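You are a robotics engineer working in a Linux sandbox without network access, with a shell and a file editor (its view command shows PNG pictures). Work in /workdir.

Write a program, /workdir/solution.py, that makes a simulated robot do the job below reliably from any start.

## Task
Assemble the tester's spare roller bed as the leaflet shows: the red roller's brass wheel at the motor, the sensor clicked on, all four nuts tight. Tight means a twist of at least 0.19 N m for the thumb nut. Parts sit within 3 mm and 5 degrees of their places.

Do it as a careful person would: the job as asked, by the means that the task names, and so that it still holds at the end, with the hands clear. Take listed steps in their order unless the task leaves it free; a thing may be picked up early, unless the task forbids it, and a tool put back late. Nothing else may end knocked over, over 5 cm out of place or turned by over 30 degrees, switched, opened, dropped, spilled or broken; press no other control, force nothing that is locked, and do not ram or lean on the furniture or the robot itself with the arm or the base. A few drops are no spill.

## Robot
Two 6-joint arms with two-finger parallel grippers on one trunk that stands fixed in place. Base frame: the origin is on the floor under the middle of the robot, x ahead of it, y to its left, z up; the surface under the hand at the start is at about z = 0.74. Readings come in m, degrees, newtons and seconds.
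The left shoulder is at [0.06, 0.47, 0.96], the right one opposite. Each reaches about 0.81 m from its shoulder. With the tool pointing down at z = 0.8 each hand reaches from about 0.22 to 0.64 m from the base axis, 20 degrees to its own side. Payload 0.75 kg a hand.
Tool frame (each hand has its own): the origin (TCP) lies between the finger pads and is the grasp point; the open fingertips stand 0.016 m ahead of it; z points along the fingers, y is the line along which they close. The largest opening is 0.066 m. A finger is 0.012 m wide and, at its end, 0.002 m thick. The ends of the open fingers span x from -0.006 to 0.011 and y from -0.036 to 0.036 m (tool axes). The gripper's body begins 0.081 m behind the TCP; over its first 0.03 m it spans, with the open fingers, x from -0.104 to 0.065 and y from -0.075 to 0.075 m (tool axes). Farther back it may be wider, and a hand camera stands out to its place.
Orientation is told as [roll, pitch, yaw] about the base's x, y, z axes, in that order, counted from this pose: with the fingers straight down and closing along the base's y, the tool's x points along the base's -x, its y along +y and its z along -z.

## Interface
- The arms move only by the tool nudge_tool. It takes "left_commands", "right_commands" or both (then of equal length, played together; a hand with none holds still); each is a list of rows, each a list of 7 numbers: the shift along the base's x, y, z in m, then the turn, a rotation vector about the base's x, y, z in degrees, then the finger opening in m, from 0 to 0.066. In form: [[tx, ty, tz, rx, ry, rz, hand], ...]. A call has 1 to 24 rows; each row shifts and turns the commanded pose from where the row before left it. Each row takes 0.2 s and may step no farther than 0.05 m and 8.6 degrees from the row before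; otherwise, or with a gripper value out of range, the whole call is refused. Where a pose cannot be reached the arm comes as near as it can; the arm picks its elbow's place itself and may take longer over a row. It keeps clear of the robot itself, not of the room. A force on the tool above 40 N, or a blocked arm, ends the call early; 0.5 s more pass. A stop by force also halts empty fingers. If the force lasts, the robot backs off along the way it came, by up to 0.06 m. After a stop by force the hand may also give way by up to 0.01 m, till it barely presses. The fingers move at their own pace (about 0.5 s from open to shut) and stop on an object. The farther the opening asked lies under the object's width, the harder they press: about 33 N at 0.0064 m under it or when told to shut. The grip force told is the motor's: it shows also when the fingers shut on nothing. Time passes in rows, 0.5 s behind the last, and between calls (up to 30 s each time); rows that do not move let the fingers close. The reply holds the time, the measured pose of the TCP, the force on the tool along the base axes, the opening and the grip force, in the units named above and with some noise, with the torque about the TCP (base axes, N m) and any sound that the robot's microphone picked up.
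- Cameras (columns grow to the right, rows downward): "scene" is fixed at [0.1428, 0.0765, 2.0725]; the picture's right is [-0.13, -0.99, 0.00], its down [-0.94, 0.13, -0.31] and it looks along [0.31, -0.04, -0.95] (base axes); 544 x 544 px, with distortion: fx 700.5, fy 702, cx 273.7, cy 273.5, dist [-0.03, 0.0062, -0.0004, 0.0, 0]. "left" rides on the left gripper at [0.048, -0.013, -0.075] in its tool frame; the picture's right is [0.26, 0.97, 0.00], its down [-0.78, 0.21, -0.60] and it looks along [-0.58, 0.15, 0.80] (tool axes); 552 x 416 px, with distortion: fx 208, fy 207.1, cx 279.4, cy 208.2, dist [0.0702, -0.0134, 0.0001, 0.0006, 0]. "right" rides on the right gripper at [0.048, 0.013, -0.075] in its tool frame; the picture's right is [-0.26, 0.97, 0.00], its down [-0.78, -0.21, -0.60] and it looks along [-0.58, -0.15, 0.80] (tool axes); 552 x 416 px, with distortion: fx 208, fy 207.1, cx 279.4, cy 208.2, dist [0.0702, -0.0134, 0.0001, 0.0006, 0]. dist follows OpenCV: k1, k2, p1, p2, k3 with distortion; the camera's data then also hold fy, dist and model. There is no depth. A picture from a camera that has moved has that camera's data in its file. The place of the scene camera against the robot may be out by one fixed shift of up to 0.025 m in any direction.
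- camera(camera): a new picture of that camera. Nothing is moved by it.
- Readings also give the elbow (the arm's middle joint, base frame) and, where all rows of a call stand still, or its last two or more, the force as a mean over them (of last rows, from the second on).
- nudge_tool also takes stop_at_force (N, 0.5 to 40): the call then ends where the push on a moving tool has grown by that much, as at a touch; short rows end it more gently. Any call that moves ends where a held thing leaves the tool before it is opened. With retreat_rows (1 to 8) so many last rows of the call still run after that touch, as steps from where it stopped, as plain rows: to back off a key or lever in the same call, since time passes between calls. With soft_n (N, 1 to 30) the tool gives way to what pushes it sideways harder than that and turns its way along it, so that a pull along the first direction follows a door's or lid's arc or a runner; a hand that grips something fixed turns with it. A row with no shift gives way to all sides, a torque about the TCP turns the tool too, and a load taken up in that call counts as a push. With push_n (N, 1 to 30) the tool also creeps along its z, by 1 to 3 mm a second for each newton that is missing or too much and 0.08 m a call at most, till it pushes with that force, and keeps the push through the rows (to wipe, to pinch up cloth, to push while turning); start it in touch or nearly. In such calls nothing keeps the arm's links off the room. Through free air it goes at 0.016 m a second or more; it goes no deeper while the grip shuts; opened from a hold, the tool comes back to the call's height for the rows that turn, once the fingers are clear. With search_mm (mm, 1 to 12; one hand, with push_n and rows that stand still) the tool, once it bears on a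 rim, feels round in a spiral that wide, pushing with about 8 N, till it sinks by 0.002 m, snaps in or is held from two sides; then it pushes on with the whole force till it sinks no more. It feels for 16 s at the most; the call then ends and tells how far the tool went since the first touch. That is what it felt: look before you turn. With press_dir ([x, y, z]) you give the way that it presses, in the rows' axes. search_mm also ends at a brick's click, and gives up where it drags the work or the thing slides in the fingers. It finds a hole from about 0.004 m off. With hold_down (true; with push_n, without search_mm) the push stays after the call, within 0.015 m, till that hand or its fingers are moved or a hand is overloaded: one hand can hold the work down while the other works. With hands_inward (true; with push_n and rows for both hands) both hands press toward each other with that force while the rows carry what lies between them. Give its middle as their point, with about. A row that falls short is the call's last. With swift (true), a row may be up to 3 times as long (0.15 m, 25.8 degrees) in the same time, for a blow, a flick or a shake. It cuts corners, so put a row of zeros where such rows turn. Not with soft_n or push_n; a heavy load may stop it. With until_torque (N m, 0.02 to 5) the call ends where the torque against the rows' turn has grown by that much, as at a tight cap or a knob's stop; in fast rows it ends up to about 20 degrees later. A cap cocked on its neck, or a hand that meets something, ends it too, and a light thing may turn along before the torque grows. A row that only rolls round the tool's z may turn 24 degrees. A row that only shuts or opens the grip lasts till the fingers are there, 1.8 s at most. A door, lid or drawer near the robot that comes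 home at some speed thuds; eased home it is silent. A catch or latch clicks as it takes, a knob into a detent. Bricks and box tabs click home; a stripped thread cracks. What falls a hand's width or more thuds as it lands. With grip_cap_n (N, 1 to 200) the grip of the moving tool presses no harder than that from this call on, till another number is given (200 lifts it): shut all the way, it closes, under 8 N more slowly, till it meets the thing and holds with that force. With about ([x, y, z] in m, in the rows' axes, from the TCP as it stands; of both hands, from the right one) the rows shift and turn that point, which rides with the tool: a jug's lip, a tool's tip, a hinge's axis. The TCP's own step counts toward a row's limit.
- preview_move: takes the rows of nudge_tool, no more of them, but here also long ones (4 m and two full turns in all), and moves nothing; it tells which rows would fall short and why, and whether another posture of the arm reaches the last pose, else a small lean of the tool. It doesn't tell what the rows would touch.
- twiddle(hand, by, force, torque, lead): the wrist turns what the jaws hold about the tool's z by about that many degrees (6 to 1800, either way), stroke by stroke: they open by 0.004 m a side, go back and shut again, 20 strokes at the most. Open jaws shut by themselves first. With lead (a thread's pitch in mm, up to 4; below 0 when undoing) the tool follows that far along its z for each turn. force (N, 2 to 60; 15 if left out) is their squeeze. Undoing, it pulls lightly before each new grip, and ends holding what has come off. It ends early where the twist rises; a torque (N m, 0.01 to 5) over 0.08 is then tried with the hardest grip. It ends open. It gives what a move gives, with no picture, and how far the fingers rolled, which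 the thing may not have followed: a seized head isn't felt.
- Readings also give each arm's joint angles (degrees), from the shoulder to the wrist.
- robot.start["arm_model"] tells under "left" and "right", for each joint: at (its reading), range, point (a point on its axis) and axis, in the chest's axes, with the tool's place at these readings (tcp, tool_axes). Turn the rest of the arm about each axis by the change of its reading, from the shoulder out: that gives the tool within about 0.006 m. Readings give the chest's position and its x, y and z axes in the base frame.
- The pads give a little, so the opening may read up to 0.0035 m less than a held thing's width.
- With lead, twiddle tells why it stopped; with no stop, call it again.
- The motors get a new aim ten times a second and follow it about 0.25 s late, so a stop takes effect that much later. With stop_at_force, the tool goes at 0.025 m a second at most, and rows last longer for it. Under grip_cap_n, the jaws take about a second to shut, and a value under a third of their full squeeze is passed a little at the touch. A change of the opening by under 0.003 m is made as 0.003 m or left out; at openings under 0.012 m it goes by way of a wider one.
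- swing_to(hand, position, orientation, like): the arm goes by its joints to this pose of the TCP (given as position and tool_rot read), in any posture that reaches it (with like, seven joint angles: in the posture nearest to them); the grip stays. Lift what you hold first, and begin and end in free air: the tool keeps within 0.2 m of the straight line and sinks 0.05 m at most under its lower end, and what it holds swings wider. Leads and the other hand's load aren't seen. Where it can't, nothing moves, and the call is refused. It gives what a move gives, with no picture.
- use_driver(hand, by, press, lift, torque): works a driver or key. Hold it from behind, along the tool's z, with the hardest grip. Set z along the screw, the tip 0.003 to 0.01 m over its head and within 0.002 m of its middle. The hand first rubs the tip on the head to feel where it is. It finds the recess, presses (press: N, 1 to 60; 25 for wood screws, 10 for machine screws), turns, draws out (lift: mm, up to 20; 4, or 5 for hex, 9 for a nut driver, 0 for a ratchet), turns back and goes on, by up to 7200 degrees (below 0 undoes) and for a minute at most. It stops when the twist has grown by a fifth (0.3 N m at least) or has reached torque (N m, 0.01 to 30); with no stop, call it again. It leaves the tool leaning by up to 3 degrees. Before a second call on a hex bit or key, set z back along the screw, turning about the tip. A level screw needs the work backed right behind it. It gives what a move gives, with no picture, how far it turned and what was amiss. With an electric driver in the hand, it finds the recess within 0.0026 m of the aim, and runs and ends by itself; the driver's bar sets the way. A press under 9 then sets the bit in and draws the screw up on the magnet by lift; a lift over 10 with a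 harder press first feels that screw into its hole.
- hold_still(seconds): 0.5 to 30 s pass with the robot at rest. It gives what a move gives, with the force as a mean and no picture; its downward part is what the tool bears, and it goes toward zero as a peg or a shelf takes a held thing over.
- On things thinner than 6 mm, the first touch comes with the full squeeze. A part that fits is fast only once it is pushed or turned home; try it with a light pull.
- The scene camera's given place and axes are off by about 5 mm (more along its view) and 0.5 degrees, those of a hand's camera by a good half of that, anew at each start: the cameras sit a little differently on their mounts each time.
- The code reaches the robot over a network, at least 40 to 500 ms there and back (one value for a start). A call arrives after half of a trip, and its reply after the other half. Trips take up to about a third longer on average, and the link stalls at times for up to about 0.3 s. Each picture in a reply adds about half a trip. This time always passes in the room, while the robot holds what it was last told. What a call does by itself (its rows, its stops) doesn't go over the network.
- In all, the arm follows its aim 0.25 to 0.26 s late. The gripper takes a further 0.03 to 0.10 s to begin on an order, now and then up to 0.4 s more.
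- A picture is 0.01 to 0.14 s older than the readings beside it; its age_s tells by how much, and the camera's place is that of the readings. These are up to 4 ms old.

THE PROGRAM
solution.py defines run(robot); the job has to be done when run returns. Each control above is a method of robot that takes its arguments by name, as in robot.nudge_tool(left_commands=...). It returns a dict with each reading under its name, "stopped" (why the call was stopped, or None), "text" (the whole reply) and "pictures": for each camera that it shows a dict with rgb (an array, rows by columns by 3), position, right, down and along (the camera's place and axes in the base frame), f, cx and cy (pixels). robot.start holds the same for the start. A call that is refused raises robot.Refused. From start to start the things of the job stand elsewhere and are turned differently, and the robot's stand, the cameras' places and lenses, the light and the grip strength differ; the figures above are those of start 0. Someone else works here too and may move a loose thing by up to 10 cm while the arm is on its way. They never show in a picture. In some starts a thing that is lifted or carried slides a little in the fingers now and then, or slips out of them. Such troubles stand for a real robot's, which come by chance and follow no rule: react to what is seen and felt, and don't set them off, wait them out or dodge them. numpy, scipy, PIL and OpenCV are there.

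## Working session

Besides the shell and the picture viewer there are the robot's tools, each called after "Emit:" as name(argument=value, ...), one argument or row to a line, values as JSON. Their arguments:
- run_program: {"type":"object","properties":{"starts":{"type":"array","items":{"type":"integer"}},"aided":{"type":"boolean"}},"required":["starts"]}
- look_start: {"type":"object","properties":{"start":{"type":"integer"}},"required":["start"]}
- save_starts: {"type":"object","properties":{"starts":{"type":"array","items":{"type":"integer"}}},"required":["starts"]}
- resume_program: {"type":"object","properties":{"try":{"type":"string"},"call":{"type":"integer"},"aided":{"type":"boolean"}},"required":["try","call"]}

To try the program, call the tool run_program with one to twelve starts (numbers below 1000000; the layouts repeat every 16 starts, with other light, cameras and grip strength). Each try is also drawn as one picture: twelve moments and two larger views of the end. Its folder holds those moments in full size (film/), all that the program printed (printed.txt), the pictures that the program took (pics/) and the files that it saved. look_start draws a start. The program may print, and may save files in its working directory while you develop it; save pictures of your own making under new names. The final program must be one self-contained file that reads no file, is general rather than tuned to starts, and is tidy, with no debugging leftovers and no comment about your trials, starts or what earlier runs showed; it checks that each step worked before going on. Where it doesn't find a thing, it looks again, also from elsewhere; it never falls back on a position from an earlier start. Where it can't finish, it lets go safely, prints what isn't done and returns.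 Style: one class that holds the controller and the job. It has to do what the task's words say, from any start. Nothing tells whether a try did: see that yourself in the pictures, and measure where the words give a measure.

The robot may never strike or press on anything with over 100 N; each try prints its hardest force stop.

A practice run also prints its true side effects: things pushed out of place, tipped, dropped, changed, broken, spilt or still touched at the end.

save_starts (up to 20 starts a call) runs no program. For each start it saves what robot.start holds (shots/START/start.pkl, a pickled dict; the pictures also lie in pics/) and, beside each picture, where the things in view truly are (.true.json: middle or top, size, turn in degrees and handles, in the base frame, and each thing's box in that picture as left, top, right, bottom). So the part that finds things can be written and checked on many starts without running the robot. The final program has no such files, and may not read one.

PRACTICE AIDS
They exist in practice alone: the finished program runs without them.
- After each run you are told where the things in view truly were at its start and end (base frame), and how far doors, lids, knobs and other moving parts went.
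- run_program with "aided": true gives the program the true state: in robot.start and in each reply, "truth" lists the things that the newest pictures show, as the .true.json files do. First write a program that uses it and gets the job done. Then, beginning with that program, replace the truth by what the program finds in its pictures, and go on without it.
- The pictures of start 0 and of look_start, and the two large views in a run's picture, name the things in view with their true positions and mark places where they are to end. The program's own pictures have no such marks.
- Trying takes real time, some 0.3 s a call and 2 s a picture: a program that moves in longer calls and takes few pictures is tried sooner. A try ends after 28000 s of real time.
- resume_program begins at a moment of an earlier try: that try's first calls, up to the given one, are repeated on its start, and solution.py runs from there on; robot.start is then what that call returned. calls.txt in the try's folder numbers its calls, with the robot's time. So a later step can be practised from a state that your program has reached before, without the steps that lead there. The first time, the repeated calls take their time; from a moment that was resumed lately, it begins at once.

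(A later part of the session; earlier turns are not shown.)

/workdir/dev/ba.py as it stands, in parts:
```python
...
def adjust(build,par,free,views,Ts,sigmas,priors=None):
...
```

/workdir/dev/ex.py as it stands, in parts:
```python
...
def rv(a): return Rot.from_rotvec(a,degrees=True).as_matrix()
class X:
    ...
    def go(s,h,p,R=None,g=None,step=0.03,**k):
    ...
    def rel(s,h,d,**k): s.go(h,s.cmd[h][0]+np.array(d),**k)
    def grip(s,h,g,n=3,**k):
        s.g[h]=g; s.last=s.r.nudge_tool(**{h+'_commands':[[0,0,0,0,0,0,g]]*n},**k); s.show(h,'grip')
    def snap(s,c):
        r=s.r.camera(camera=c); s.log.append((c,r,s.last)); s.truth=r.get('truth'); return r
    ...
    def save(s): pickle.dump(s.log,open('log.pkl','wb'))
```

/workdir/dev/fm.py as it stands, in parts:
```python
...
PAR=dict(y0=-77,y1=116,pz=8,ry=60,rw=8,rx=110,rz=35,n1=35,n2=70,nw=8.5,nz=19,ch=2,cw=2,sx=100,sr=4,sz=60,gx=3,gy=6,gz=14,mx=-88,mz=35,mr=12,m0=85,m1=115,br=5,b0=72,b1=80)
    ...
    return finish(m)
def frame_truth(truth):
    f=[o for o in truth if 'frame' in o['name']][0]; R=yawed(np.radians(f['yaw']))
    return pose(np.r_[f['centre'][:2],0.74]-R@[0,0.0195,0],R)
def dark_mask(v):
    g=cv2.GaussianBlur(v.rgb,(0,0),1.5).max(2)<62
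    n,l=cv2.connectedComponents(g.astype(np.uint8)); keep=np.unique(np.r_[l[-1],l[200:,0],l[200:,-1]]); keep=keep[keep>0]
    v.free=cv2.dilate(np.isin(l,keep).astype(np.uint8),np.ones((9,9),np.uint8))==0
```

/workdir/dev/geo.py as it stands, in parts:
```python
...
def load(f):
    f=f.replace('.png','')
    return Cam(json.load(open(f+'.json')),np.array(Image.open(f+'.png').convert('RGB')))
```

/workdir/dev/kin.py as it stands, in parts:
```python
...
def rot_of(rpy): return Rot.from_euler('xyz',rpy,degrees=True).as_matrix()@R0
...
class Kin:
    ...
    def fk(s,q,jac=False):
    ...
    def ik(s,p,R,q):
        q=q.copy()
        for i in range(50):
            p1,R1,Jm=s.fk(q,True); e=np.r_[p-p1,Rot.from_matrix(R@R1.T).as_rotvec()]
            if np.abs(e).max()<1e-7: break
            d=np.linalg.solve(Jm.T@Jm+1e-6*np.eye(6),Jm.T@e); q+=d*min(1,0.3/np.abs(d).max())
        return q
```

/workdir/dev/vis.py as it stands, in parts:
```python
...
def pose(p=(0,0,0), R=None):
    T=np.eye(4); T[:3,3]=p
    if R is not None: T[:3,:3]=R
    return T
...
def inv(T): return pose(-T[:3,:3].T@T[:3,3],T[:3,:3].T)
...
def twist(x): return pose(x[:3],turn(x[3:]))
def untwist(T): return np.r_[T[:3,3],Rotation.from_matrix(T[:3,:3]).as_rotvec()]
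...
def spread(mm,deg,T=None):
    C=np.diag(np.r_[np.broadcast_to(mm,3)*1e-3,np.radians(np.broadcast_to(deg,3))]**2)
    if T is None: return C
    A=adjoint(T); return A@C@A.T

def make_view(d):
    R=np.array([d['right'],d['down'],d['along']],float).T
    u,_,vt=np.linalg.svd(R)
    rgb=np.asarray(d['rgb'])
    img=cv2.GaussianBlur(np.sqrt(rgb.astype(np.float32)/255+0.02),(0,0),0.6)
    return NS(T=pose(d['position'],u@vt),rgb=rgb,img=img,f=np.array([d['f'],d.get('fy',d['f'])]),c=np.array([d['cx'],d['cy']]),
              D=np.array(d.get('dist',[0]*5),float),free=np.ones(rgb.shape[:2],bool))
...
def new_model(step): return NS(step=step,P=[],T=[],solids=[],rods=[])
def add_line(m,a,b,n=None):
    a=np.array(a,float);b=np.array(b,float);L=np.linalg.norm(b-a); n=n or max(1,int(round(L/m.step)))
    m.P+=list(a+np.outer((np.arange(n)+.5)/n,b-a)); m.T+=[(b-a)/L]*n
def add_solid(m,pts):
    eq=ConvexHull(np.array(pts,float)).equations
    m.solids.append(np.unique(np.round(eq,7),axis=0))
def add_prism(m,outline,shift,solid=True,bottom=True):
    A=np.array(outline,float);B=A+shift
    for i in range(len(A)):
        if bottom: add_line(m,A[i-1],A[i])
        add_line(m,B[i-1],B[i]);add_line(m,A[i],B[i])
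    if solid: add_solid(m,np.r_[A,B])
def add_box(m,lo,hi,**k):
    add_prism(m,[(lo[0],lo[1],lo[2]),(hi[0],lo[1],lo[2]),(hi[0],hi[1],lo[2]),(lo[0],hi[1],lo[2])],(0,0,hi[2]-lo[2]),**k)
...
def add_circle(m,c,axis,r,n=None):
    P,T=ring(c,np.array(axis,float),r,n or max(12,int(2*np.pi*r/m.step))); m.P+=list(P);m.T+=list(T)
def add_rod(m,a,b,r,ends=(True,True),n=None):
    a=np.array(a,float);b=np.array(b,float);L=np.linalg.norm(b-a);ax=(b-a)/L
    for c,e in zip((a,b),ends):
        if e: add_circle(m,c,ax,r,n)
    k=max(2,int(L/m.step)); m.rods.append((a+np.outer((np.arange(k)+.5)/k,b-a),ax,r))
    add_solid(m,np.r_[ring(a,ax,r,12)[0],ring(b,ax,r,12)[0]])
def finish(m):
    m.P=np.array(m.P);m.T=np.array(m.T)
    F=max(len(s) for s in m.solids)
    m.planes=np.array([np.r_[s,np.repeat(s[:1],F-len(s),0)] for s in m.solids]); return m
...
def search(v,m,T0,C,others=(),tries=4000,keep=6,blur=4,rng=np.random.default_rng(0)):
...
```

View /workdir/pics/a.png

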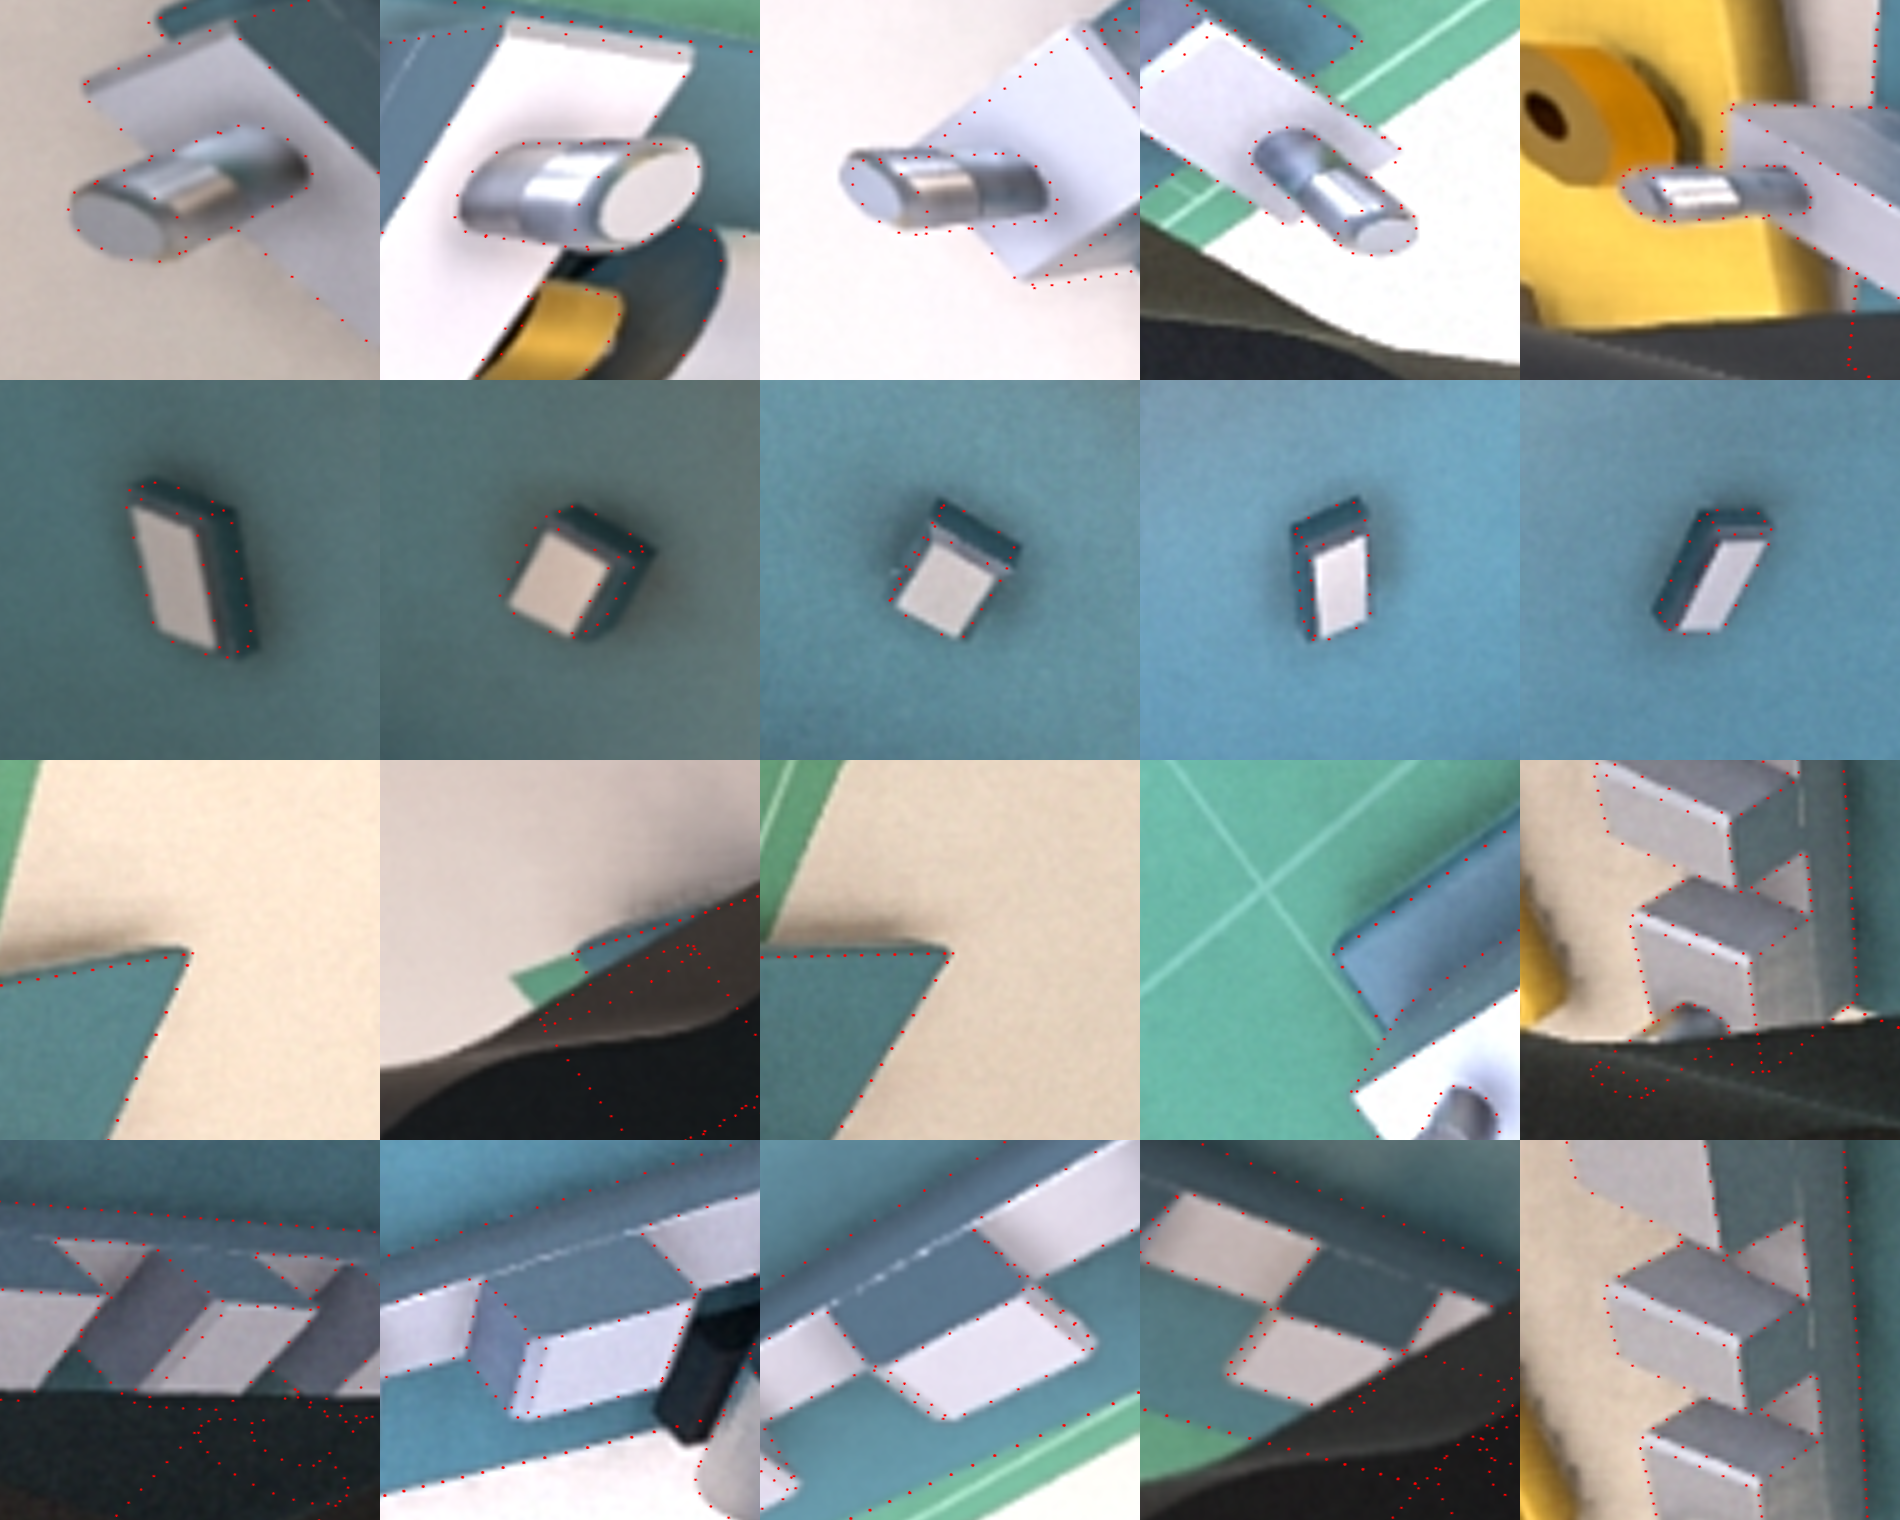

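```bash
cd /workdir; python3 - <<'EOF'
import re
s=open('dev/fm.py').read()
a=s.index('PAR=');b=s.index('def frame_truth')
s=s[:a]+'''PAR=dict(px=115,y0=-77.9,y1=115,th=8,ry=61.5,rw=8.05,rx=110.5,rz=27.4,n1=33.3,n2=67.6,nw=8.6,nz=10.9,ch=1.5,cw=1.5,sx=98.9,sr=3.9,sz=47,sc=1,st=3,gx=3.5,gy=7,gz=8,gc=1,gw=1,mx=-87,mz=19.4,mr=11.9,m0=83.6,m1=111.8,br=5.35,b0=72.4,b1=80.9)
def frame_model(par=PAR,step=0.003):
    p=NS(**{k:v*1e-3 for k,v in par.items()}); m=new_model(step)
    add_box(m,(-p.px,p.y0,-p.th),(p.px,p.y1,0))
    for y in(-p.ry,p.ry):
        left=[(-p.rx,0),(-p.rx,p.rz-p.ch),(-p.rx+p.cw,p.rz)]; prof=[(p.rx,0)]+left
        blocks=[]
        for x in(-p.n2,-p.n1,p.n1,p.n2):
            a=[(x-p.nw-p.cw,p.rz),(x-p.nw,p.rz-p.ch),(x-p.nw,p.nz)]; b=[(x+p.nw,p.nz),(x+p.nw,p.rz-p.ch),(x+p.nw+p.cw,p.rz)]
            prof+=a+b; blocks.append(left+a); left=b
        a=[(p.rx-p.cw,p.rz),(p.rx,p.rz-p.ch)]
        prof+=a; blocks.append(left+a+[(p.rx,0)]); blocks.append([(-p.rx,0),(p.rx,0),(p.rx,p.nz),(-p.rx,p.nz)])
        add_prism(m,[(x,y-p.rw,z) for x,z in prof],(0,2*p.rw,0),solid=False)
        for b in blocks: add_solid(m,[(x,y+s*p.rw,z) for x,z in b for s in(-1,1)])
        for x in(-p.sx,p.sx):
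            add_rod(m,(x,y,p.rz),(x,y,p.sz-p.sc),p.sr); add_circle(m,(x,y,p.sz),(0,0,1),p.st)
    add_box(m,(-p.gx,-p.gy,0),(p.gx,p.gy,p.gz-p.gc))
    c=[(a*(p.gx-p.gw),b*(p.gy-p.gw),p.gz) for a,b in((1,1),(1,-1),(-1,-1),(-1,1))]
    for i in range(4): add_line(m,c[i-1],c[i])
    add_solid(m,c+[(a*p.gx,b*p.gy,p.gz-p.gc) for a in(-1,1) for b in(-1,1)])
    add_rod(m,(p.mx,p.m0,p.mz),(p.mx,p.m1,p.mz),p.mr)
    add_rod(m,(p.mx,p.b0,p.mz),(p.mx,p.b1,p.mz),p.br)
    return finish(m)
'''+s[b:].replace("np.r_[f['centre'][:2],0.74]-R@[0,0.0195,0]","np.r_[f['centre'][:2],0.753]-R@[0,0.0185,0]").replace('<62','<75')
open('dev/fm.py','w').write(s)
EOF
cat > dev/t2.py <<'EOF'
import sys,pickle,time; sys.path.insert(0,'/workdir/dev')
from fm import *
from ba import *
m=frame_model(); V=[];Ts=[];meta=[]
for run,st in (('005',2),('005',5),('005',14),('003',0),('004',0)):
    log=pickle.load(open(f'runs/{run}_start{st}/log.pkl','rb')); F=frame_truth(log[0][1]['truth'])
    for i in range(len(log)):
        c,r,l=log[i]
        if c=='scene' or (run=='003' and i>8) or (run=='004' and i>2): continue
        v=make_view(r['pictures'][c]); dark_mask(v)
        T0=inv(v.T)@F; tool=inv(F)@pose(l[c+'_position'])
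        f=search(v,m,T0,spread(7,3,tool),tries=3000,keep=3)
        if f.score>0.5: V.append(v);Ts.append(f.T);meta.append((run,st,i))
        else: print('bad',run,st,i,f.score)
print(len(V))
par=adjust(frame_model,PAR,[k for k in PAR if k!='px'],V,Ts,(2,1.5,1,1,.7,.7,.7,.7,.5,.5,.5))
pickle.dump((par,Ts,meta),open('dev/fpar.pkl','wb'))
EOF
python3 dev/t2.py > /tmp/o.txt; grep bad /tmp/o.txt; tail -n 5 /tmp/o.txt | sed -n '1p;5p'
```

```text
0.7 0.71 y0=-77.90 y1=114.96 th=1.48 ry=61.54 rw=8.08 rx=110.84 rz=27.28 n1=33.31 n2=67.64 nw=8.63 nz=10.73 ch=1.84 cw=1.23 sx=98.92 sr=3.82 sz=47.59 sc=1.24 st=2.95 gx=3.68 gy=6.81 gz=8.11 gc=0.90 gw=0.70 mx=-87.07 mz=19.20 mr=11.92 m0=83.63 m1=111.96 br=5.35 b0=72.48 b1=80.89
0.5 0.649 y0=-77.85 y1=114.96 th=0.20 ry=61.54 rw=8.09 rx=110.85 rz=27.27 n1=33.32 n2=67.65 nw=8.63 nz=10.74 ch=1.82 cw=1.26 sx=98.94 sr=3.83 sz=47.60 sc=1.25 st=2.93 gx=3.99 gy=7.03 gz=8.10 gc=1.84 gw=0.98 mx=-87.04 mz=19.21 mr=11.92 m0=83.63 m1=111.91 br=5.39 b0=72.50 b1=80.90
```

```bash
cd /workdir; cat > dev/t4.py <<'EOF'
import sys,pickle,time; sys.path.insert(0,'/workdir/dev')
from fm import *
from kin import *
from scipy.optimize import least_squares
np.set_printoptions(precision=2,suppress=True,linewidth=220)
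par,Ts,meta=pickle.load(open('dev/fpar.pkl','rb'))
def torques(K,q,R):
    p,R,Jm=K.fk(q,True)
    return Jm
for st in (2,5,14):
    s=pickle.load(open(f'shots/{st}/start.pkl','rb')); log=pickle.load(open(f'runs/005_start{st}/log.pkl','rb')); F=frame_truth(log[0][1]['truth'])
    for h in('left','right'):
        K=Kin(s,h); rows=[]; qp=None
        for (run,s_,i),T in zip(meta,Ts):
            if run!='005' or s_!=st or log[i][0]!=h: continue
            _,r,l=log[i]; v=make_view(r['pictures'][h]); tool=pose(l[h+'_position'],rot_of(l[h+'_tool_rot']))
            if qp is None: M=inv(tool)@v.T
            tool=v.T@inv(M)
            true=F@inv(T)@inv(M)
            q=np.radians(np.array(l[h+'_joint angles'])[J]); q=K.ik(tool[:3,3],tool[:3,:3],q); qt=K.ik(true[:3,3],true[:3,:3],q)
            if st==14 and qp is not None and len(rows)<22: print(h[0],'q',np.degrees(q).round(),'dq',np.sign(q-qp).astype(int),'err',np.degrees(qt-q),'pos',(true[:3,3]-tool[:3,3])*1e3)
            rows.append(np.r_[np.degrees(qt-q),(true[:3,3]-tool[:3,3])*1e3]); qp=q
        rows=np.array(rows); print(st,h,'mean',rows.mean(0),'sd',rows.std(0))
EOF
python3 dev/t4.py
```

```text
2 left mean [-0.63 -1.24  1.62  2.14 -1.52  0.04 -1.13 -0.27  3.53] sd [0.21 0.29 0.72 0.37 0.55 0.39 1.5  0.61 1.42]
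2 right mean [ 0.28  0.74 -2.17 -2.09  3.16  1.8   2.45 -4.07  4.31] sd [0.13 0.49 0.98 0.23 0.74 0.34 0.86 1.09 1.69]
5 left mean [-1.31 -2.04  2.62  3.67 -2.19  3.42 -0.88  1.92  5.97] sd [0.38 0.55 1.03 0.2  0.56 0.42 3.99 2.12 1.88]
5 right mean [-0.69 -0.54 -0.23  0.02  2.23 -1.57  2.25 -8.93  6.13] sd [0.48 0.94 1.92 0.28 1.28 0.59 3.75 3.02 2.01]
l q [57. 43. 58.  8. 73. 41.] dq [ 1 -1  1 -1 -1  1] err [ 2.56 -0.5   0.88 -5.27 -1.62  2.03] pos [-5.82 -5.13 -0.78]
l q [53. 44. 53. 11. 73. 23.] dq [-1  1 -1  1 -1 -1] err [ 2.51 -0.65  0.91 -5.58 -1.32  2.09] pos [-5.79 -4.   -0.69]
l q [50. 47. 55. 14. 75.  6.] dq [-1  1  1  1  1 -1] err [ 2.25 -1.06  1.53 -5.21 -1.89  1.75] pos [-4.28 -2.36 -0.76]
l q [54. 47. 57. 12. 70. -3.] dq [ 1 -1  1 -1 -1 -1] err [ 2.28 -0.83  1.51 -5.32 -1.77  1.75] pos [-5.14 -2.01 -1.95]
l q [ 50.  48.  47.  -6.  80. -17.] dq [-1  1 -1 -1  1 -1] err [ 1.97 -1.17  1.87 -4.86 -1.56  1.37] pos [-2.41 -2.81  4.53]
l q [ 57.  49.  47.  -9.  81. -24.] dq [ 1  1  1 -1  1 -1] err [ 2.02 -0.92  1.42 -4.92 -1.38  1.37] pos [-2.16 -3.79  5.17]
l q [ 49.  38.  73.  16.  57. -54.] dq [-1 -1  1  1 -1 -1] err [ 1.79 -0.69  1.39 -5.11 -1.99  1.1 ] pos [-2.66  0.16 -3.  ]
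l q [ 51.  37.  67.   3.  74. -59.] dq [ 1 -1 -1 -1  1 -1] err [ 1.81 -0.74  1.5  -4.78 -2.01  1.46] pos [-0.24 -0.84 -1.06]
l q [ 46.  51.  39.  11.  79. -78.] dq [-1  1 -1  1  1 -1] err [ 1.57 -0.49  0.74 -5.1  -1.22  1.13] pos [ 1.38 -0.43 -0.95]
l q [ 57.  44.  62.  17.  54. -88.] dq [ 1 -1  1  1 -1 -1] err [ 2.04  0.51 -1.12 -6.09 -0.06  2.23] pos [-3.   -4.33 -2.38]
l q [ 58.  47.  52.  -3.  76. -92.] dq [ 1  1 -1 -1  1 -1] err [ 1.76  0.57 -1.58 -4.88  0.44  0.9 ] pos [ 1.65 -5.1   4.53]
l q [ 49.  47.  55.  -2.  72. -91.] dq [-1  1  1  1 -1  1] err [ 1.6  -0.05 -0.25 -4.88 -0.56  0.83] pos [ 2.49 -2.95  3.45]
l q [ 59.  47.  59.   0.  66. -69.] dq [ 1 -1  1  1 -1  1] err [ 1.74 -0.19  0.23 -4.97 -0.75  0.95] pos [-0.49 -2.85  1.63]
l q [ 53.  40.  67.  -0.  66. -62.] dq [-1 -1  1 -1  1  1] err [ 1.77 -0.65  0.94 -4.97 -1.44  1.21] pos [-0.11 -2.37  2.51]
l q [ 54.  49.  48.  -3.  81. -47.] dq [ 1  1 -1 -1  1  1] err [ 1.81 -0.69  1.   -4.82 -1.18  1.05] pos [-0.25 -2.23  3.13]
l q [ 51.  34.  74.   3.  64. -39.] dq [-1 -1  1  1 -1  1] err [ 1.98 -0.88  1.47 -5.1  -1.78  1.49] pos [-2.14 -1.26  0.81]
l q [ 52.  49.  52.   4.  85. -24.] dq [ 1  1 -1  1  1  1] err [ 1.96 -1.24  2.1  -4.91 -2.05  1.3 ] pos [-1.44 -0.51  0.39]
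l q [56. 42. 67. -3. 58. -6.] dq [ 1 -1  1 -1 -1  1] err [ 2.16 -0.71  1.36 -5.25 -1.45  1.71] pos [-5.23 -3.82  1.74]
l q [ 61.  34.  81. -24.  48.  25.] dq [ 1 -1  1 -1 -1  1] err [ 2.43 -0.48  1.16 -5.62 -1.29  2.43] pos [-8.73 -9.45  4.75]
l q [57. 47. 43.  5. 78. 20.] dq [-1  1 -1  1  1 -1] err [ 2.44 -1.1   2.1  -5.52 -2.22  1.79] pos [-5.47 -4.05 -0.22]
l q [53. 54. 41.  5. 87. 30.] dq [-1  1 -1 -1  1  1] err [ 2.42 -0.87  1.42 -5.15 -1.61  1.78] pos [-4.43 -4.47  0.58]
14 left mean [ 2.21 -0.33  0.42 -5.25 -1.03  1.68 -3.21 -4.54  1.11] sd [0.36 0.74 1.45 0.35 0.9  0.47 2.88 3.15 2.27]
r q [ 58.  32.  77. -18.  64.  51.] dq [ 1 -1  1 -1 -1  1] err [ 0.75 -2.12  2.27  1.84 -2.28 -2.55] pos [-12.05   5.95   6.13]
r q [46. 25. 85.  3. 62. 18.] dq [-1 -1  1  1 -1 -1] err [ 0.26 -2.74  2.93  1.81 -2.86 -3.28] pos [-7.52  2.83  9.28]
r q [52. 38. 63.  3. 89. 11.] dq [ 1  1 -1  1  1 -1] err [ 0.07 -3.31  4.08  2.33 -3.57 -3.56] pos [-8.65  2.99  8.18]
r q [45. 41. 61. -4. 78. -9.] dq [-1  1 -1 -1 -1 -1] err [-0.24 -3.26  4.31  2.22 -3.38 -3.72] pos [-6.75  0.86  7.96]
r q [ 51.  50.  56.   5.  52. -20.] dq [ 1  1 -1  1 -1 -1] err [-0.04 -3.3   5.21  1.88 -4.   -3.69] pos [-5.82 -1.58  9.02]
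r q [ 56.  46.  54.   1.  86. -26.] dq [ 1 -1 -1 -1  1 -1] err [-0.11 -3.35  4.45  2.23 -3.66 -3.65] pos [-6.71  1.92  8.61]
r q [ 59.  18.  98. -22.  47. -24.] dq [ 1 -1  1 -1 -1  1] err [ 0.05 -2.56  2.24  2.18 -1.87 -3.4 ] pos [-8.7  -0.6   8.26]
r q [ 45.  39.  66.  11.  73. -67.] dq [-1  1 -1  1  1 -1] err [-0.67 -2.83  3.63  2.03 -3.03 -4.3 ] pos [-1.45 -1.97  9.  ]
r q [ 39.  44.  54.  13.  70. -87.] dq [-1  1 -1  1 -1 -1] err [-1.02 -2.4   3.17  2.46 -2.47 -4.83] pos [ 1.36 -3.52  9.58]
r q [ 53.  37.  69. -10.  82. -82.] dq [ 1 -1  1 -1  1  1] err [-0.55 -2.48  2.59  2.31 -2.8  -3.88] pos [-2.98  1.66  6.87]
r q [ 53.  51.  45. -22.  70. -92.] dq [ 1  1 -1 -1 -1 -1] err [-0.58 -3.03  3.9   2.29 -2.95 -3.68] pos [-2.94 -0.6   8.53]
r q [ 48.  35.  80.  -0.  80. -92.] dq [-1 -1  1  1  1  1] err [-0.58 -1.89  1.4   1.77 -1.83 -4.16] pos [0.15 2.41 7.69]
r q [ 51.  39.  67.  -3.  82. -76.] dq [ 1  1 -1 -1  1  1] err [-0.8  -2.63  3.06  2.5  -2.99 -4.31] pos [-2.07  0.13  7.16]
r q [ 52.  35.  79.   7.  61. -66.] dq [ 1 -1  1  1 -1  1] err [-0.51 -2.4   2.63  2.21 -2.4  -4.35] pos [-1.98 -0.13  9.51]
r q [ 55.  40.  57.   0.  73. -46.] dq [ 1  1 -1 -1  1  1] err [-0.38 -2.94  3.68  2.28 -2.87 -3.89] pos [-4.9  -0.54  9.78]
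r q [ 50.  39.  64. -11.  71. -36.] dq [-1 -1  1 -1 -1  1] err [-0.4  -3.07  3.81  2.31 -3.1  -3.82] pos [-5.86 -0.3   8.25]
r q [ 46.  42.  66. -12.  75. -27.] dq [-1  1  1 -1  1  1] err [-0.27 -2.99  3.86  2.07 -3.28 -3.64] pos [-5.98  0.92  6.59]
r q [ 46.  41.  62.   5.  62. -18.] dq [ 1 -1 -1  1 -1  1] err [-0.21 -3.25  4.56  1.97 -3.62 -3.86] pos [-5.54 -1.19  9.49]
r q [43. 41. 63.  4. 79. -8.] dq [-1 -1  1 -1  1  1] err [-0.29 -3.13  4.03  2.28 -3.44 -4.06] pos [-5.27  1.7   8.75]
r q [52. 29. 86.  1. 52. 15.] dq [ 1 -1  1 -1 -1  1] err [ 0.25 -2.69  3.26  2.05 -3.26 -3.4 ] pos [-7.92  1.96  8.82]
r q [53. 49. 45.  1. 77. 29.] dq [ 1  1 -1  1  1  1] err [ 0.2  -3.87  5.73  2.08 -4.32 -3.4 ] pos [-9.08  2.94  9.64]
14 right mean [-0.12 -2.7   3.25  2.14 -2.92 -3.68 -5.31  2.57  8.89] sd [0.41 0.72 1.44 0.21 0.81 0.45 3.01 3.51 1.61]
```

```bash
cd /workdir; cat > dev/t5.py <<'EOF'
import sys,pickle,time; sys.path.insert(0,'/workdir/dev')
from fm import *
from kin import *
from scipy.optimize import least_squares
np.set_printoptions(precision=2,suppress=True,linewidth=220)
par,Ts,meta=pickle.load(open('dev/fpar.pkl','rb'))
def grav(K,q):
    p,R,Jm=K.fk(q,True)
    # unit-weight torques for a mass at the TCP frame points
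    def tq(pt): return (Jm[:3]+np.cross(Jm[3:].T,pt-p).T)[2]*-1
    w=p-0.2*R[:,2]
    return tq(w),tq(p)-tq(w),tq(p+R[:,0]*0.1)-tq(p)
for st in (2,5,14):
    s=pickle.load(open(f'shots/{st}/start.pkl','rb')); log=pickle.load(open(f'runs/005_start{st}/log.pkl','rb')); F=frame_truth(log[0][1]['truth'])
    for h in('left','right'):
        K=Kin(s,h); D=[]; qp=None
        for (run,s_,i),T in zip(meta,Ts):
            if run!='005' or s_!=st or log[i][0]!=h: continue
            _,r,l=log[i]; v=make_view(r['pictures'][h]); tool=pose(l[h+'_position'],rot_of(l[h+'_tool_rot']))
            if qp is None: M=inv(tool)@v.T
            tool=v.T@inv(M)
            q=np.radians(np.array(l[h+'_joint angles'])[J]); q=K.ik(tool[:3,3],tool[:3,:3],q)
            if qp is not None: D.append((q,T,np.sign(q-qp),grav(K,q)))
            qp=q
        for mode in range(3):
            def res(x):
                out=[]
                for q,T,sg,g in D:
                    dq=x[:6].copy()
                    if mode>0: dq+=x[16:22]*sg
                    if mode>1: dq+=x[22:28]*(g[0]+0.5*g[1])+x[28:34]*g[2]
                    p,R=K.fk(q+dq); A=pose(p,R); e=untwist(inv(A)@F@twist([*x[12:15],0,0,x[15]])@inv(T)@inv(M)@twist(-x[6:12]))
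                    out.append(np.r_[e[:3]*1e3,np.degrees(e[3:])*3])
                return np.r_[np.ravel(out),x[:6]/0.05*.5,x[6:9]/.003*.5,x[9:12]/.005*.5,x[12:15]/[.001,.001,.005]*.5,x[15]/.005*.5,x[16:]/0.1]
            o=least_squares(res,np.zeros(34)); x=o.x; R_=o.fun[:6*len(D)].reshape(-1,6)
            print(st,h[0],mode,'rms',R_.std(0)/[1,1,1,3,3,3],'off',np.degrees(x[:6]),'cam',x[6:9]*1e3,np.degrees(x[9:12]),'F',x[12:15]*1e3, *(['bl',np.degrees(x[16:22])] if mode==1 else ['g',np.degrees(x[22:34]).round(1)] if mode==2 else []))
EOF
python3 dev/t5.py
```

```text
2 l 0 rms [0.36 0.42 0.69 0.14 0.13 0.06] off [-0.56  0.38  0.06  2.16 -1.44  0.14] cam [ 0.29  0.16 -1.41] [-0.01 -0.32 -0.  ] F [ 2.97  3.74 -5.18]
2 l 1 rms [0.37 0.4  0.69 0.13 0.13 0.06] off [-0.56  0.25  0.14  2.16 -1.39  0.16] cam [ 0.25  0.13 -1.54] [-0.01 -0.33 -0.  ] F [ 2.73  3.41 -4.26] bl [0.02 0.03 0.03 0.02 0.03 0.03]
2 l 2 rms [0.37 0.42 0.64 0.13 0.13 0.05] off [-0.56 -0.71  0.81  2.15 -1.21  0.2 ] cam [ 0.32  0.11 -1.64] [-0.02 -0.35 -0.  ] F [ 2.35  2.86 -1.95] g [-0.   1.3 -1.9  0.3  0.   0.  -0.  -1.1  1.7  0.1 -1.6 -0.5]
2 r 0 rms [0.46 0.5  0.75 0.17 0.19 0.06] off [ 0.36  0.61 -0.67 -2.21  1.84  2.07] cam [-0.3  -1.06 -2.75] [-0.22 -0.02  0.02] F [ 1.68 -0.72 -3.71]
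2 r 1 rms [0.38 0.48 0.75 0.17 0.19 0.06] off [ 0.35  0.68 -0.84 -2.21  1.95  2.05] cam [-0.32 -1.03 -2.37] [-0.22 -0.03  0.02] F [ 1.41 -0.61 -3.8 ] bl [ 0.02  0.01  0.04 -0.01 -0.01 -0.01]
2 r 2 rms [0.37 0.46 0.74 0.17 0.19 0.06] off [ 0.35  0.58 -0.82 -2.22  1.98  2.06] cam [-0.65 -0.99 -2.16] [-0.23 -0.13  0.02] F [ 1.5  -0.64 -3.77] g [-0.   0.1  0.   2.2  0.   0.   0.  -0.3  0.2 -1.2 -0.8 -0.3]
5 l 0 rms [0.42 0.42 0.67 0.15 0.16 0.05] off [-1.16 -0.13  0.64  3.72 -2.19  3.39] cam [ 3.25  3.05 -2.95] [-0.04  0.11 -0.03] F [-3.64  3.86 -4.4 ]
5 l 1 rms [0.38 0.42 0.66 0.14 0.17 0.05] off [-1.15 -0.25  0.7   3.72 -2.13  3.42] cam [ 3.19  3.02 -3.17] [-0.03  0.1  -0.03] F [-3.42  3.65 -3.44] bl [ 0.02  0.02  0.02  0.01  0.04 -0.  ]
5 l 2 rms [0.39 0.42 0.65 0.14 0.17 0.05] off [-1.15 -0.83  1.29  3.71 -2.05  3.44] cam [ 3.02  3.01 -3.4 ] [-0.03  0.04 -0.03] F [-3.15  3.35 -2.08] g [-0.   0.8 -1.9  0.3  0.4 -0.  -0.  -0.4  0.5 -0.5 -1.2  1. ]
5 r 0 rms [0.53 0.39 0.91 0.24 0.3  0.1 ] off [-0.55 -0.05  0.49  0.02  1.08 -0.94] cam [ 5.16 -1.71 -4.89] [ 0.01 -0.15 -0.01] F [ 1.67  1.73 -3.53]
5 r 1 rms [0.47 0.37 0.89 0.24 0.31 0.1 ] off [-0.55  0.    0.39  0.02  1.12 -0.95] cam [ 5.18 -1.69 -4.61] [ 0.   -0.15 -0.01] F [ 1.57  1.59 -3.82] bl [ 0.02 -0.    0.02  0.01 -0.02  0.03]
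5 r 2 rms [0.46 0.37 0.86 0.24 0.31 0.1 ] off [-0.55 -0.22  0.91  0.01  1.17 -0.95] cam [ 5.1  -1.67 -4.79] [-0.   -0.2  -0.01] F [ 1.65  1.7  -3.34] g [-0.   0.3 -1.7  0.2  1.2 -0.  -0.  -0.7  0.4 -0.5 -0.2  0.9]
14 l 0 rms [0.62 0.44 0.76 0.15 0.17 0.1 ] off [ 1.94  0.36  0.08 -5.08 -1.31  0.7 ] cam [ 4.17 -0.66 -2.26] [ 0.   -0.2  -0.01] F [ 0.1   0.91 -2.81]
14 l 1 rms [0.52 0.44 0.64 0.14 0.16 0.1 ] off [ 1.95  0.38  0.11 -5.09 -1.34  0.75] cam [ 4.11 -0.69 -1.34] [ 0.   -0.21 -0.01] F [ 0.17  0.79 -4.06] bl [ 0.02 -0.05 -0.06 -0.07 -0.04 -0.01]
14 l 2 rms [0.5  0.45 0.6  0.12 0.15 0.09] off [ 1.95 -0.29  0.08 -5.07 -1.2   0.73] cam [ 4.1  -0.67 -0.47] [ 0.01 -0.17 -0.01] F [-0.    1.01 -3.71] g [ 0.   0.9  0.1  3.4  1.7  0.   0.   0.9 -2.4  0.   2.5  1.2]
14 r 0 rms [0.59 0.4  0.56 0.16 0.22 0.1 ] off [-0.26  0.02 -0.3   2.16 -2.08 -3.91] cam [ 4.73  2.02 -5.31] [-0.02 -0.05 -0.04] F [ 4.33  5.29 -1.92]
14 r 1 rms [0.48 0.41 0.57 0.14 0.18 0.11] off [-0.27 -0.3  -0.06  2.17 -2.01 -3.95] cam [ 4.75  1.92 -4.11] [-0.01 -0.04 -0.04] F [ 3.89  4.64 -1.47] bl [ 0.04  0.01 -0.04 -0.08 -0.05 -0.02]
14 r 2 rms [0.49 0.41 0.55 0.13 0.17 0.11] off [-0.27 -0.84  0.16  2.16 -1.9  -3.97] cam [ 4.59  1.94 -3.57] [-0.03 -0.06 -0.04] F [ 3.74  4.39 -1.05] g [-0.   0.8 -0.7  2.9  3.3  0.   0.   0.6 -1.4 -0.6  1.3  1. ]
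```

```bash
cd /workdir; sed -i 's/^    def show(s,h,tag=.*/&\n        if getattr(s,"quiet",0): return/' dev/ex.py; cat > solution.py <<'EOF'
import sys; sys.path.insert(0,'/workdir/dev')
from ex import *
SH={'left':np.array([0.06,0.47,0.96]),'right':np.array([0.06,-0.47,0.96])}
def run(robot):
    x=X(robot); x.quiet=1; rng=np.random.default_rng(1)
    x.go('right',[0.3,-0.5,1.05],rot_of([0,0,0]))
    x.go('left',[0.3,0.45,1.0],rot_of([0,0,0]))
    x.snap('scene'); tr=x.truth
    for h,sg in (('left',1),('right',-1)):
        x.go(h,[0.27,0.15*sg,0.86],rot_of([0,20,0]))
        for g in (0.066,0.05,0.035,0.02,0.01,0.0,0.026,0.066):
            x.grip(h,g,4); x.snap(h)
        if h=='left': x.go('left',[0.3,0.45,1.0],rot_of([0,0,0]))
    fr=[]
    h='right'; x.go(h,[0.36,-0.1,0.87],rot_of([0,0,0]))
    for ax in (2,0,1):
        for sg,n in ((-1,10),(1,14),(-1,6)):
            for i in range(n):
                d=np.zeros(3); d[ax]=sg*(0.002 if ax==2 else 0.001); x.rel(h,d); fr.append((x.cmd[h],x.last))
        for i in range(2):
            x.last=robot.hold_still(seconds=3); fr.append((x.cmd[h],x.last))
    pickle.dump(fr,open('fr.pkl','wb'))
    def around(h,c,n,lo,hi):
        for yaw in np.linspace(-70,70,n):
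            for k in range(1000):
                p=np.array(c)+[rng.uniform(-0.03,0.03),rng.uniform(-0.03,0.03),0]; p[2]=rng.uniform(lo,hi)
                R=rv(np.r_[rng.normal(0,10,2),0])@rot_of([0,0,yaw])
                if np.linalg.norm(p-0.2*R[:,2]-SH[h])<0.585: break
            x.go(h,p,R); x.snap(h)
    g=lambda n:[o['centre'] for o in tr if n in o['name']]
    around('right',g('sensor')[0],5,0.805,0.83)
    around('right',g('nut')[1],5,0.80,0.82)
    around('right',g('bar')[0],6,0.81,0.86)
    x.go('right',[0.3,-0.5,1.05],rot_of([0,0,0]))
    x.go('left',[0.45,0.3,0.9])
    around('left',g('drive')[0],8,0.815,0.86)
    x.save()
EOF
```

```text
(no output)
```

Emit:
run_program(
  starts=[2,5,11],
  aided=true,
)

```text
start 2: the program ran to its end; ended at 256 s after 185 calls; force stops 0; side effects: none; picture: runs/006_start2/film.png
truly, at the start (base frame, m): roller bed frame middle [0.43, 0.048, 0.77], turned -103.0 degrees; drive roller middle [0.549, 0.302, 0.759], turned -82.0 degrees; idle roller middle [0.528, 0.396, 0.759], turned -82.0 degrees; idle roller middle [0.535, 0.349, 0.759], turned -82.0 degrees; idle roller middle [0.548, 0.254, 0.759], turned -82.0 degrees; clamp bar middle [0.53, -0.235, 0.758], turned -90.0 degrees; clamp bar middle [0.58, -0.235, 0.758], turned -90.0 degrees; speed sensor middle [0.455, -0.335, 0.756], turned -90.0 degrees; thumb nut middle [0.465, -0.133, 0.751], turned 90.0 degrees; thumb nut middle [0.443, -0.185, 0.751], turned 90.0 degrees; thumb nut middle [0.467, -0.268, 0.751], turned 48.0 degrees; thumb nut middle [0.303, -0.337, 0.747], turned -54.0 degrees; clamp tray middle [0.51, -0.235, 0.746], turned -90.0 degrees; roller tray middle [0.538, 0.324, 0.748], turned -82.0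 degrees
truly, at the end (base frame, m): roller bed frame middle [0.43, 0.048, 0.77], turned -103.0 degrees; drive roller middle [0.549, 0.302, 0.759], turned -82.0 degrees; idle roller middle [0.528, 0.396, 0.759], turned -82.0 degrees; idle roller middle [0.535, 0.349, 0.759], turned -82.0 degrees; idle roller middle [0.548, 0.254, 0.759], turned -82.0 degrees; clamp bar middle [0.53, -0.235, 0.758], turned -90.0 degrees; clamp bar middle [0.58, -0.235, 0.758], turned -90.0 degrees; speed sensor middle [0.455, -0.335, 0.756], turned -90.0 degrees; thumb nut middle [0.465, -0.133, 0.751], turned 90.0 degrees; thumb nut middle [0.443, -0.185, 0.751], turned 90.0 degrees; thumb nut middle [0.467, -0.268, 0.751], turned 48.0 degrees; thumb nut middle [0.303, -0.337, 0.747], turned -54.0 degrees; roller tray middle [0.538, 0.324, 0.748], turned -82.0 degrees; playmat middle [0.486, 0.562, 0.76], its own corners [[0.415, 0.656, 0.745], [0.433, 0.478, 0.746], [0.558, 0.467, 0.778], [0.546, 0.656, 0.745]], 29% lying open; mat tray middle [0.485, 0.565, 0.757], turned -90.0 degrees; roller bed leaflet middle [0.774, 0.088, 0.873], turned -90.0 degrees

start 5: the program ran to its end; ended at 223 s after 185 calls; force stops 0; side effects: none; picture: runs/006_start5/film.png
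truly, at the start (base frame, m): roller bed frame middle [0.417, 0.027, 0.77], turned 178.0 degrees; drive roller middle [0.554, 0.239, 0.759], turned -89.0 degrees; idle roller middle [0.545, 0.334, 0.759], turned -89.0 degrees; idle roller middle [0.546, 0.286, 0.759], turned -89.0 degrees; idle roller middle [0.547, 0.19, 0.759], turned -89.0 degrees; clamp bar middle [0.524, -0.264, 0.758], turned 97.0 degrees; clamp bar middle [0.58, -0.285, 0.758], turned -90.0 degrees; speed sensor middle [0.455, -0.385, 0.756], turned -90.0 degrees; thumb nut middle [0.465, -0.183, 0.751], turned 90.0 degrees; thumb nut middle [0.443, -0.235, 0.751], turned 90.0 degrees; thumb nut middle [0.448, -0.332, 0.751], turned -92.0 degrees; thumb nut middle [0.363, -0.344, 0.747], turned -167.0 degrees; roller tray middle [0.546, 0.261, 0.748], turned -89.0 degrees; clamp tray middle [0.51, -0.285, 0.746], turned -90.0 degrees
truly, at the end (base frame, m): roller bed frame middle [0.417, 0.027, 0.77], turned 178.0 degrees; drive roller middle [0.554, 0.239, 0.759], turned -89.0 degrees; idle roller middle [0.545, 0.334, 0.759], turned -89.0 degrees; idle roller middle [0.546, 0.286, 0.759], turned -89.0 degrees; idle roller middle [0.547, 0.19, 0.759], turned -89.0 degrees; clamp bar middle [0.524, -0.264, 0.758], turned 97.0 degrees; clamp bar middle [0.58, -0.285, 0.758], turned -90.0 degrees; speed sensor middle [0.455, -0.385, 0.756], turned -90.0 degrees; thumb nut middle [0.465, -0.183, 0.751], turned 90.0 degrees; thumb nut middle [0.443, -0.235, 0.751], turned 90.0 degrees; thumb nut middle [0.448, -0.332, 0.751], turned -92.0 degrees; thumb nut middle [0.363, -0.344, 0.747], turned -167.0 degrees; roller tray middle [0.546, 0.261, 0.748], turned -89.0 degrees; playmat middle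 [0.486, 0.512, 0.76], its own corners [[0.415, 0.606, 0.745], [0.432, 0.429, 0.746], [0.558, 0.417, 0.778], [0.546, 0.606, 0.745]], 29% lying open; mat tray middle [0.485, 0.515, 0.757], turned -90.0 degrees; clamp tray middle [0.51, -0.285, 0.746], turned -90.0 degrees

start 11: the program ran to its end; ended at 206 s after 185 calls; force stops 0; side effects: none; picture: runs/006_start11/film.png
truly, at the start (base frame, m): roller bed frame middle [0.5, 0.011, 0.77], turned -91.0 degrees; drive roller middle [0.502, 0.25, 0.759], turned -82.0 degrees; idle roller middle [0.482, 0.344, 0.759], turned -82.0 degrees; idle roller middle [0.488, 0.296, 0.759], turned -82.0 degrees; idle roller middle [0.501, 0.201, 0.759], turned -82.0 degrees; clamp bar middle [0.519, -0.244, 0.758], turned -85.0 degrees; clamp bar middle [0.58, -0.285, 0.758], turned -90.0 degrees; speed sensor middle [0.433, -0.389, 0.756], turned -76.0 degrees; thumb nut middle [0.465, -0.183, 0.751], turned 90.0 degrees; thumb nut middle [0.443, -0.235, 0.751], turned 90.0 degrees; thumb nut middle [0.316, -0.271, 0.747], turned 150.0 degrees; thumb nut middle [0.341, -0.337, 0.747], turned 58.0 degrees; clamp tray middle [0.51, -0.285, 0.746], turned -90.0 degrees; roller tray middle [0.491, 0.272, 0.748], turned -82.0 degrees; roller bed leaflet middle [0.767, -0.12, 0.873], turned -91.0 degrees
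truly, at the end (base frame, m): roller bed frame middle [0.5, 0.011, 0.77], turned -91.0 degrees; drive roller middle [0.502, 0.25, 0.759], turned -82.0 degrees; idle roller middle [0.482, 0.344, 0.759], turned -82.0 degrees; idle roller middle [0.488, 0.296, 0.759], turned -82.0 degrees; idle roller middle [0.501, 0.201, 0.759], turned -82.0 degrees; clamp bar middle [0.519, -0.244, 0.758], turned -85.0 degrees; clamp bar middle [0.58, -0.285, 0.758], turned -90.0 degrees; speed sensor middle [0.433, -0.389, 0.756], turned -76.0 degrees; thumb nut middle [0.465, -0.183, 0.751], turned 90.0 degrees; thumb nut middle [0.443, -0.235, 0.751], turned 90.0 degrees; thumb nut middle [0.316, -0.271, 0.747], turned 150.0 degrees; thumb nut middle [0.341, -0.337, 0.747], turned 58.0 degrees; roller tray middle [0.491, 0.272, 0.748], turned -82.0 degrees; playmat middle [0.486, 0.512, 0.76], its own corners [[0.415, 0.606, 0.745], [0.432, 0.429, 0.746], [0.558, 0.417, 0.778], [0.546, 0.606, 0.745]], 29% lying open; mat tray middle [0.485, 0.515, 0.757], turned -90.0 degrees; clamp tray middle [0.51, -0.285, 0.746], turned -90.0 degrees
```

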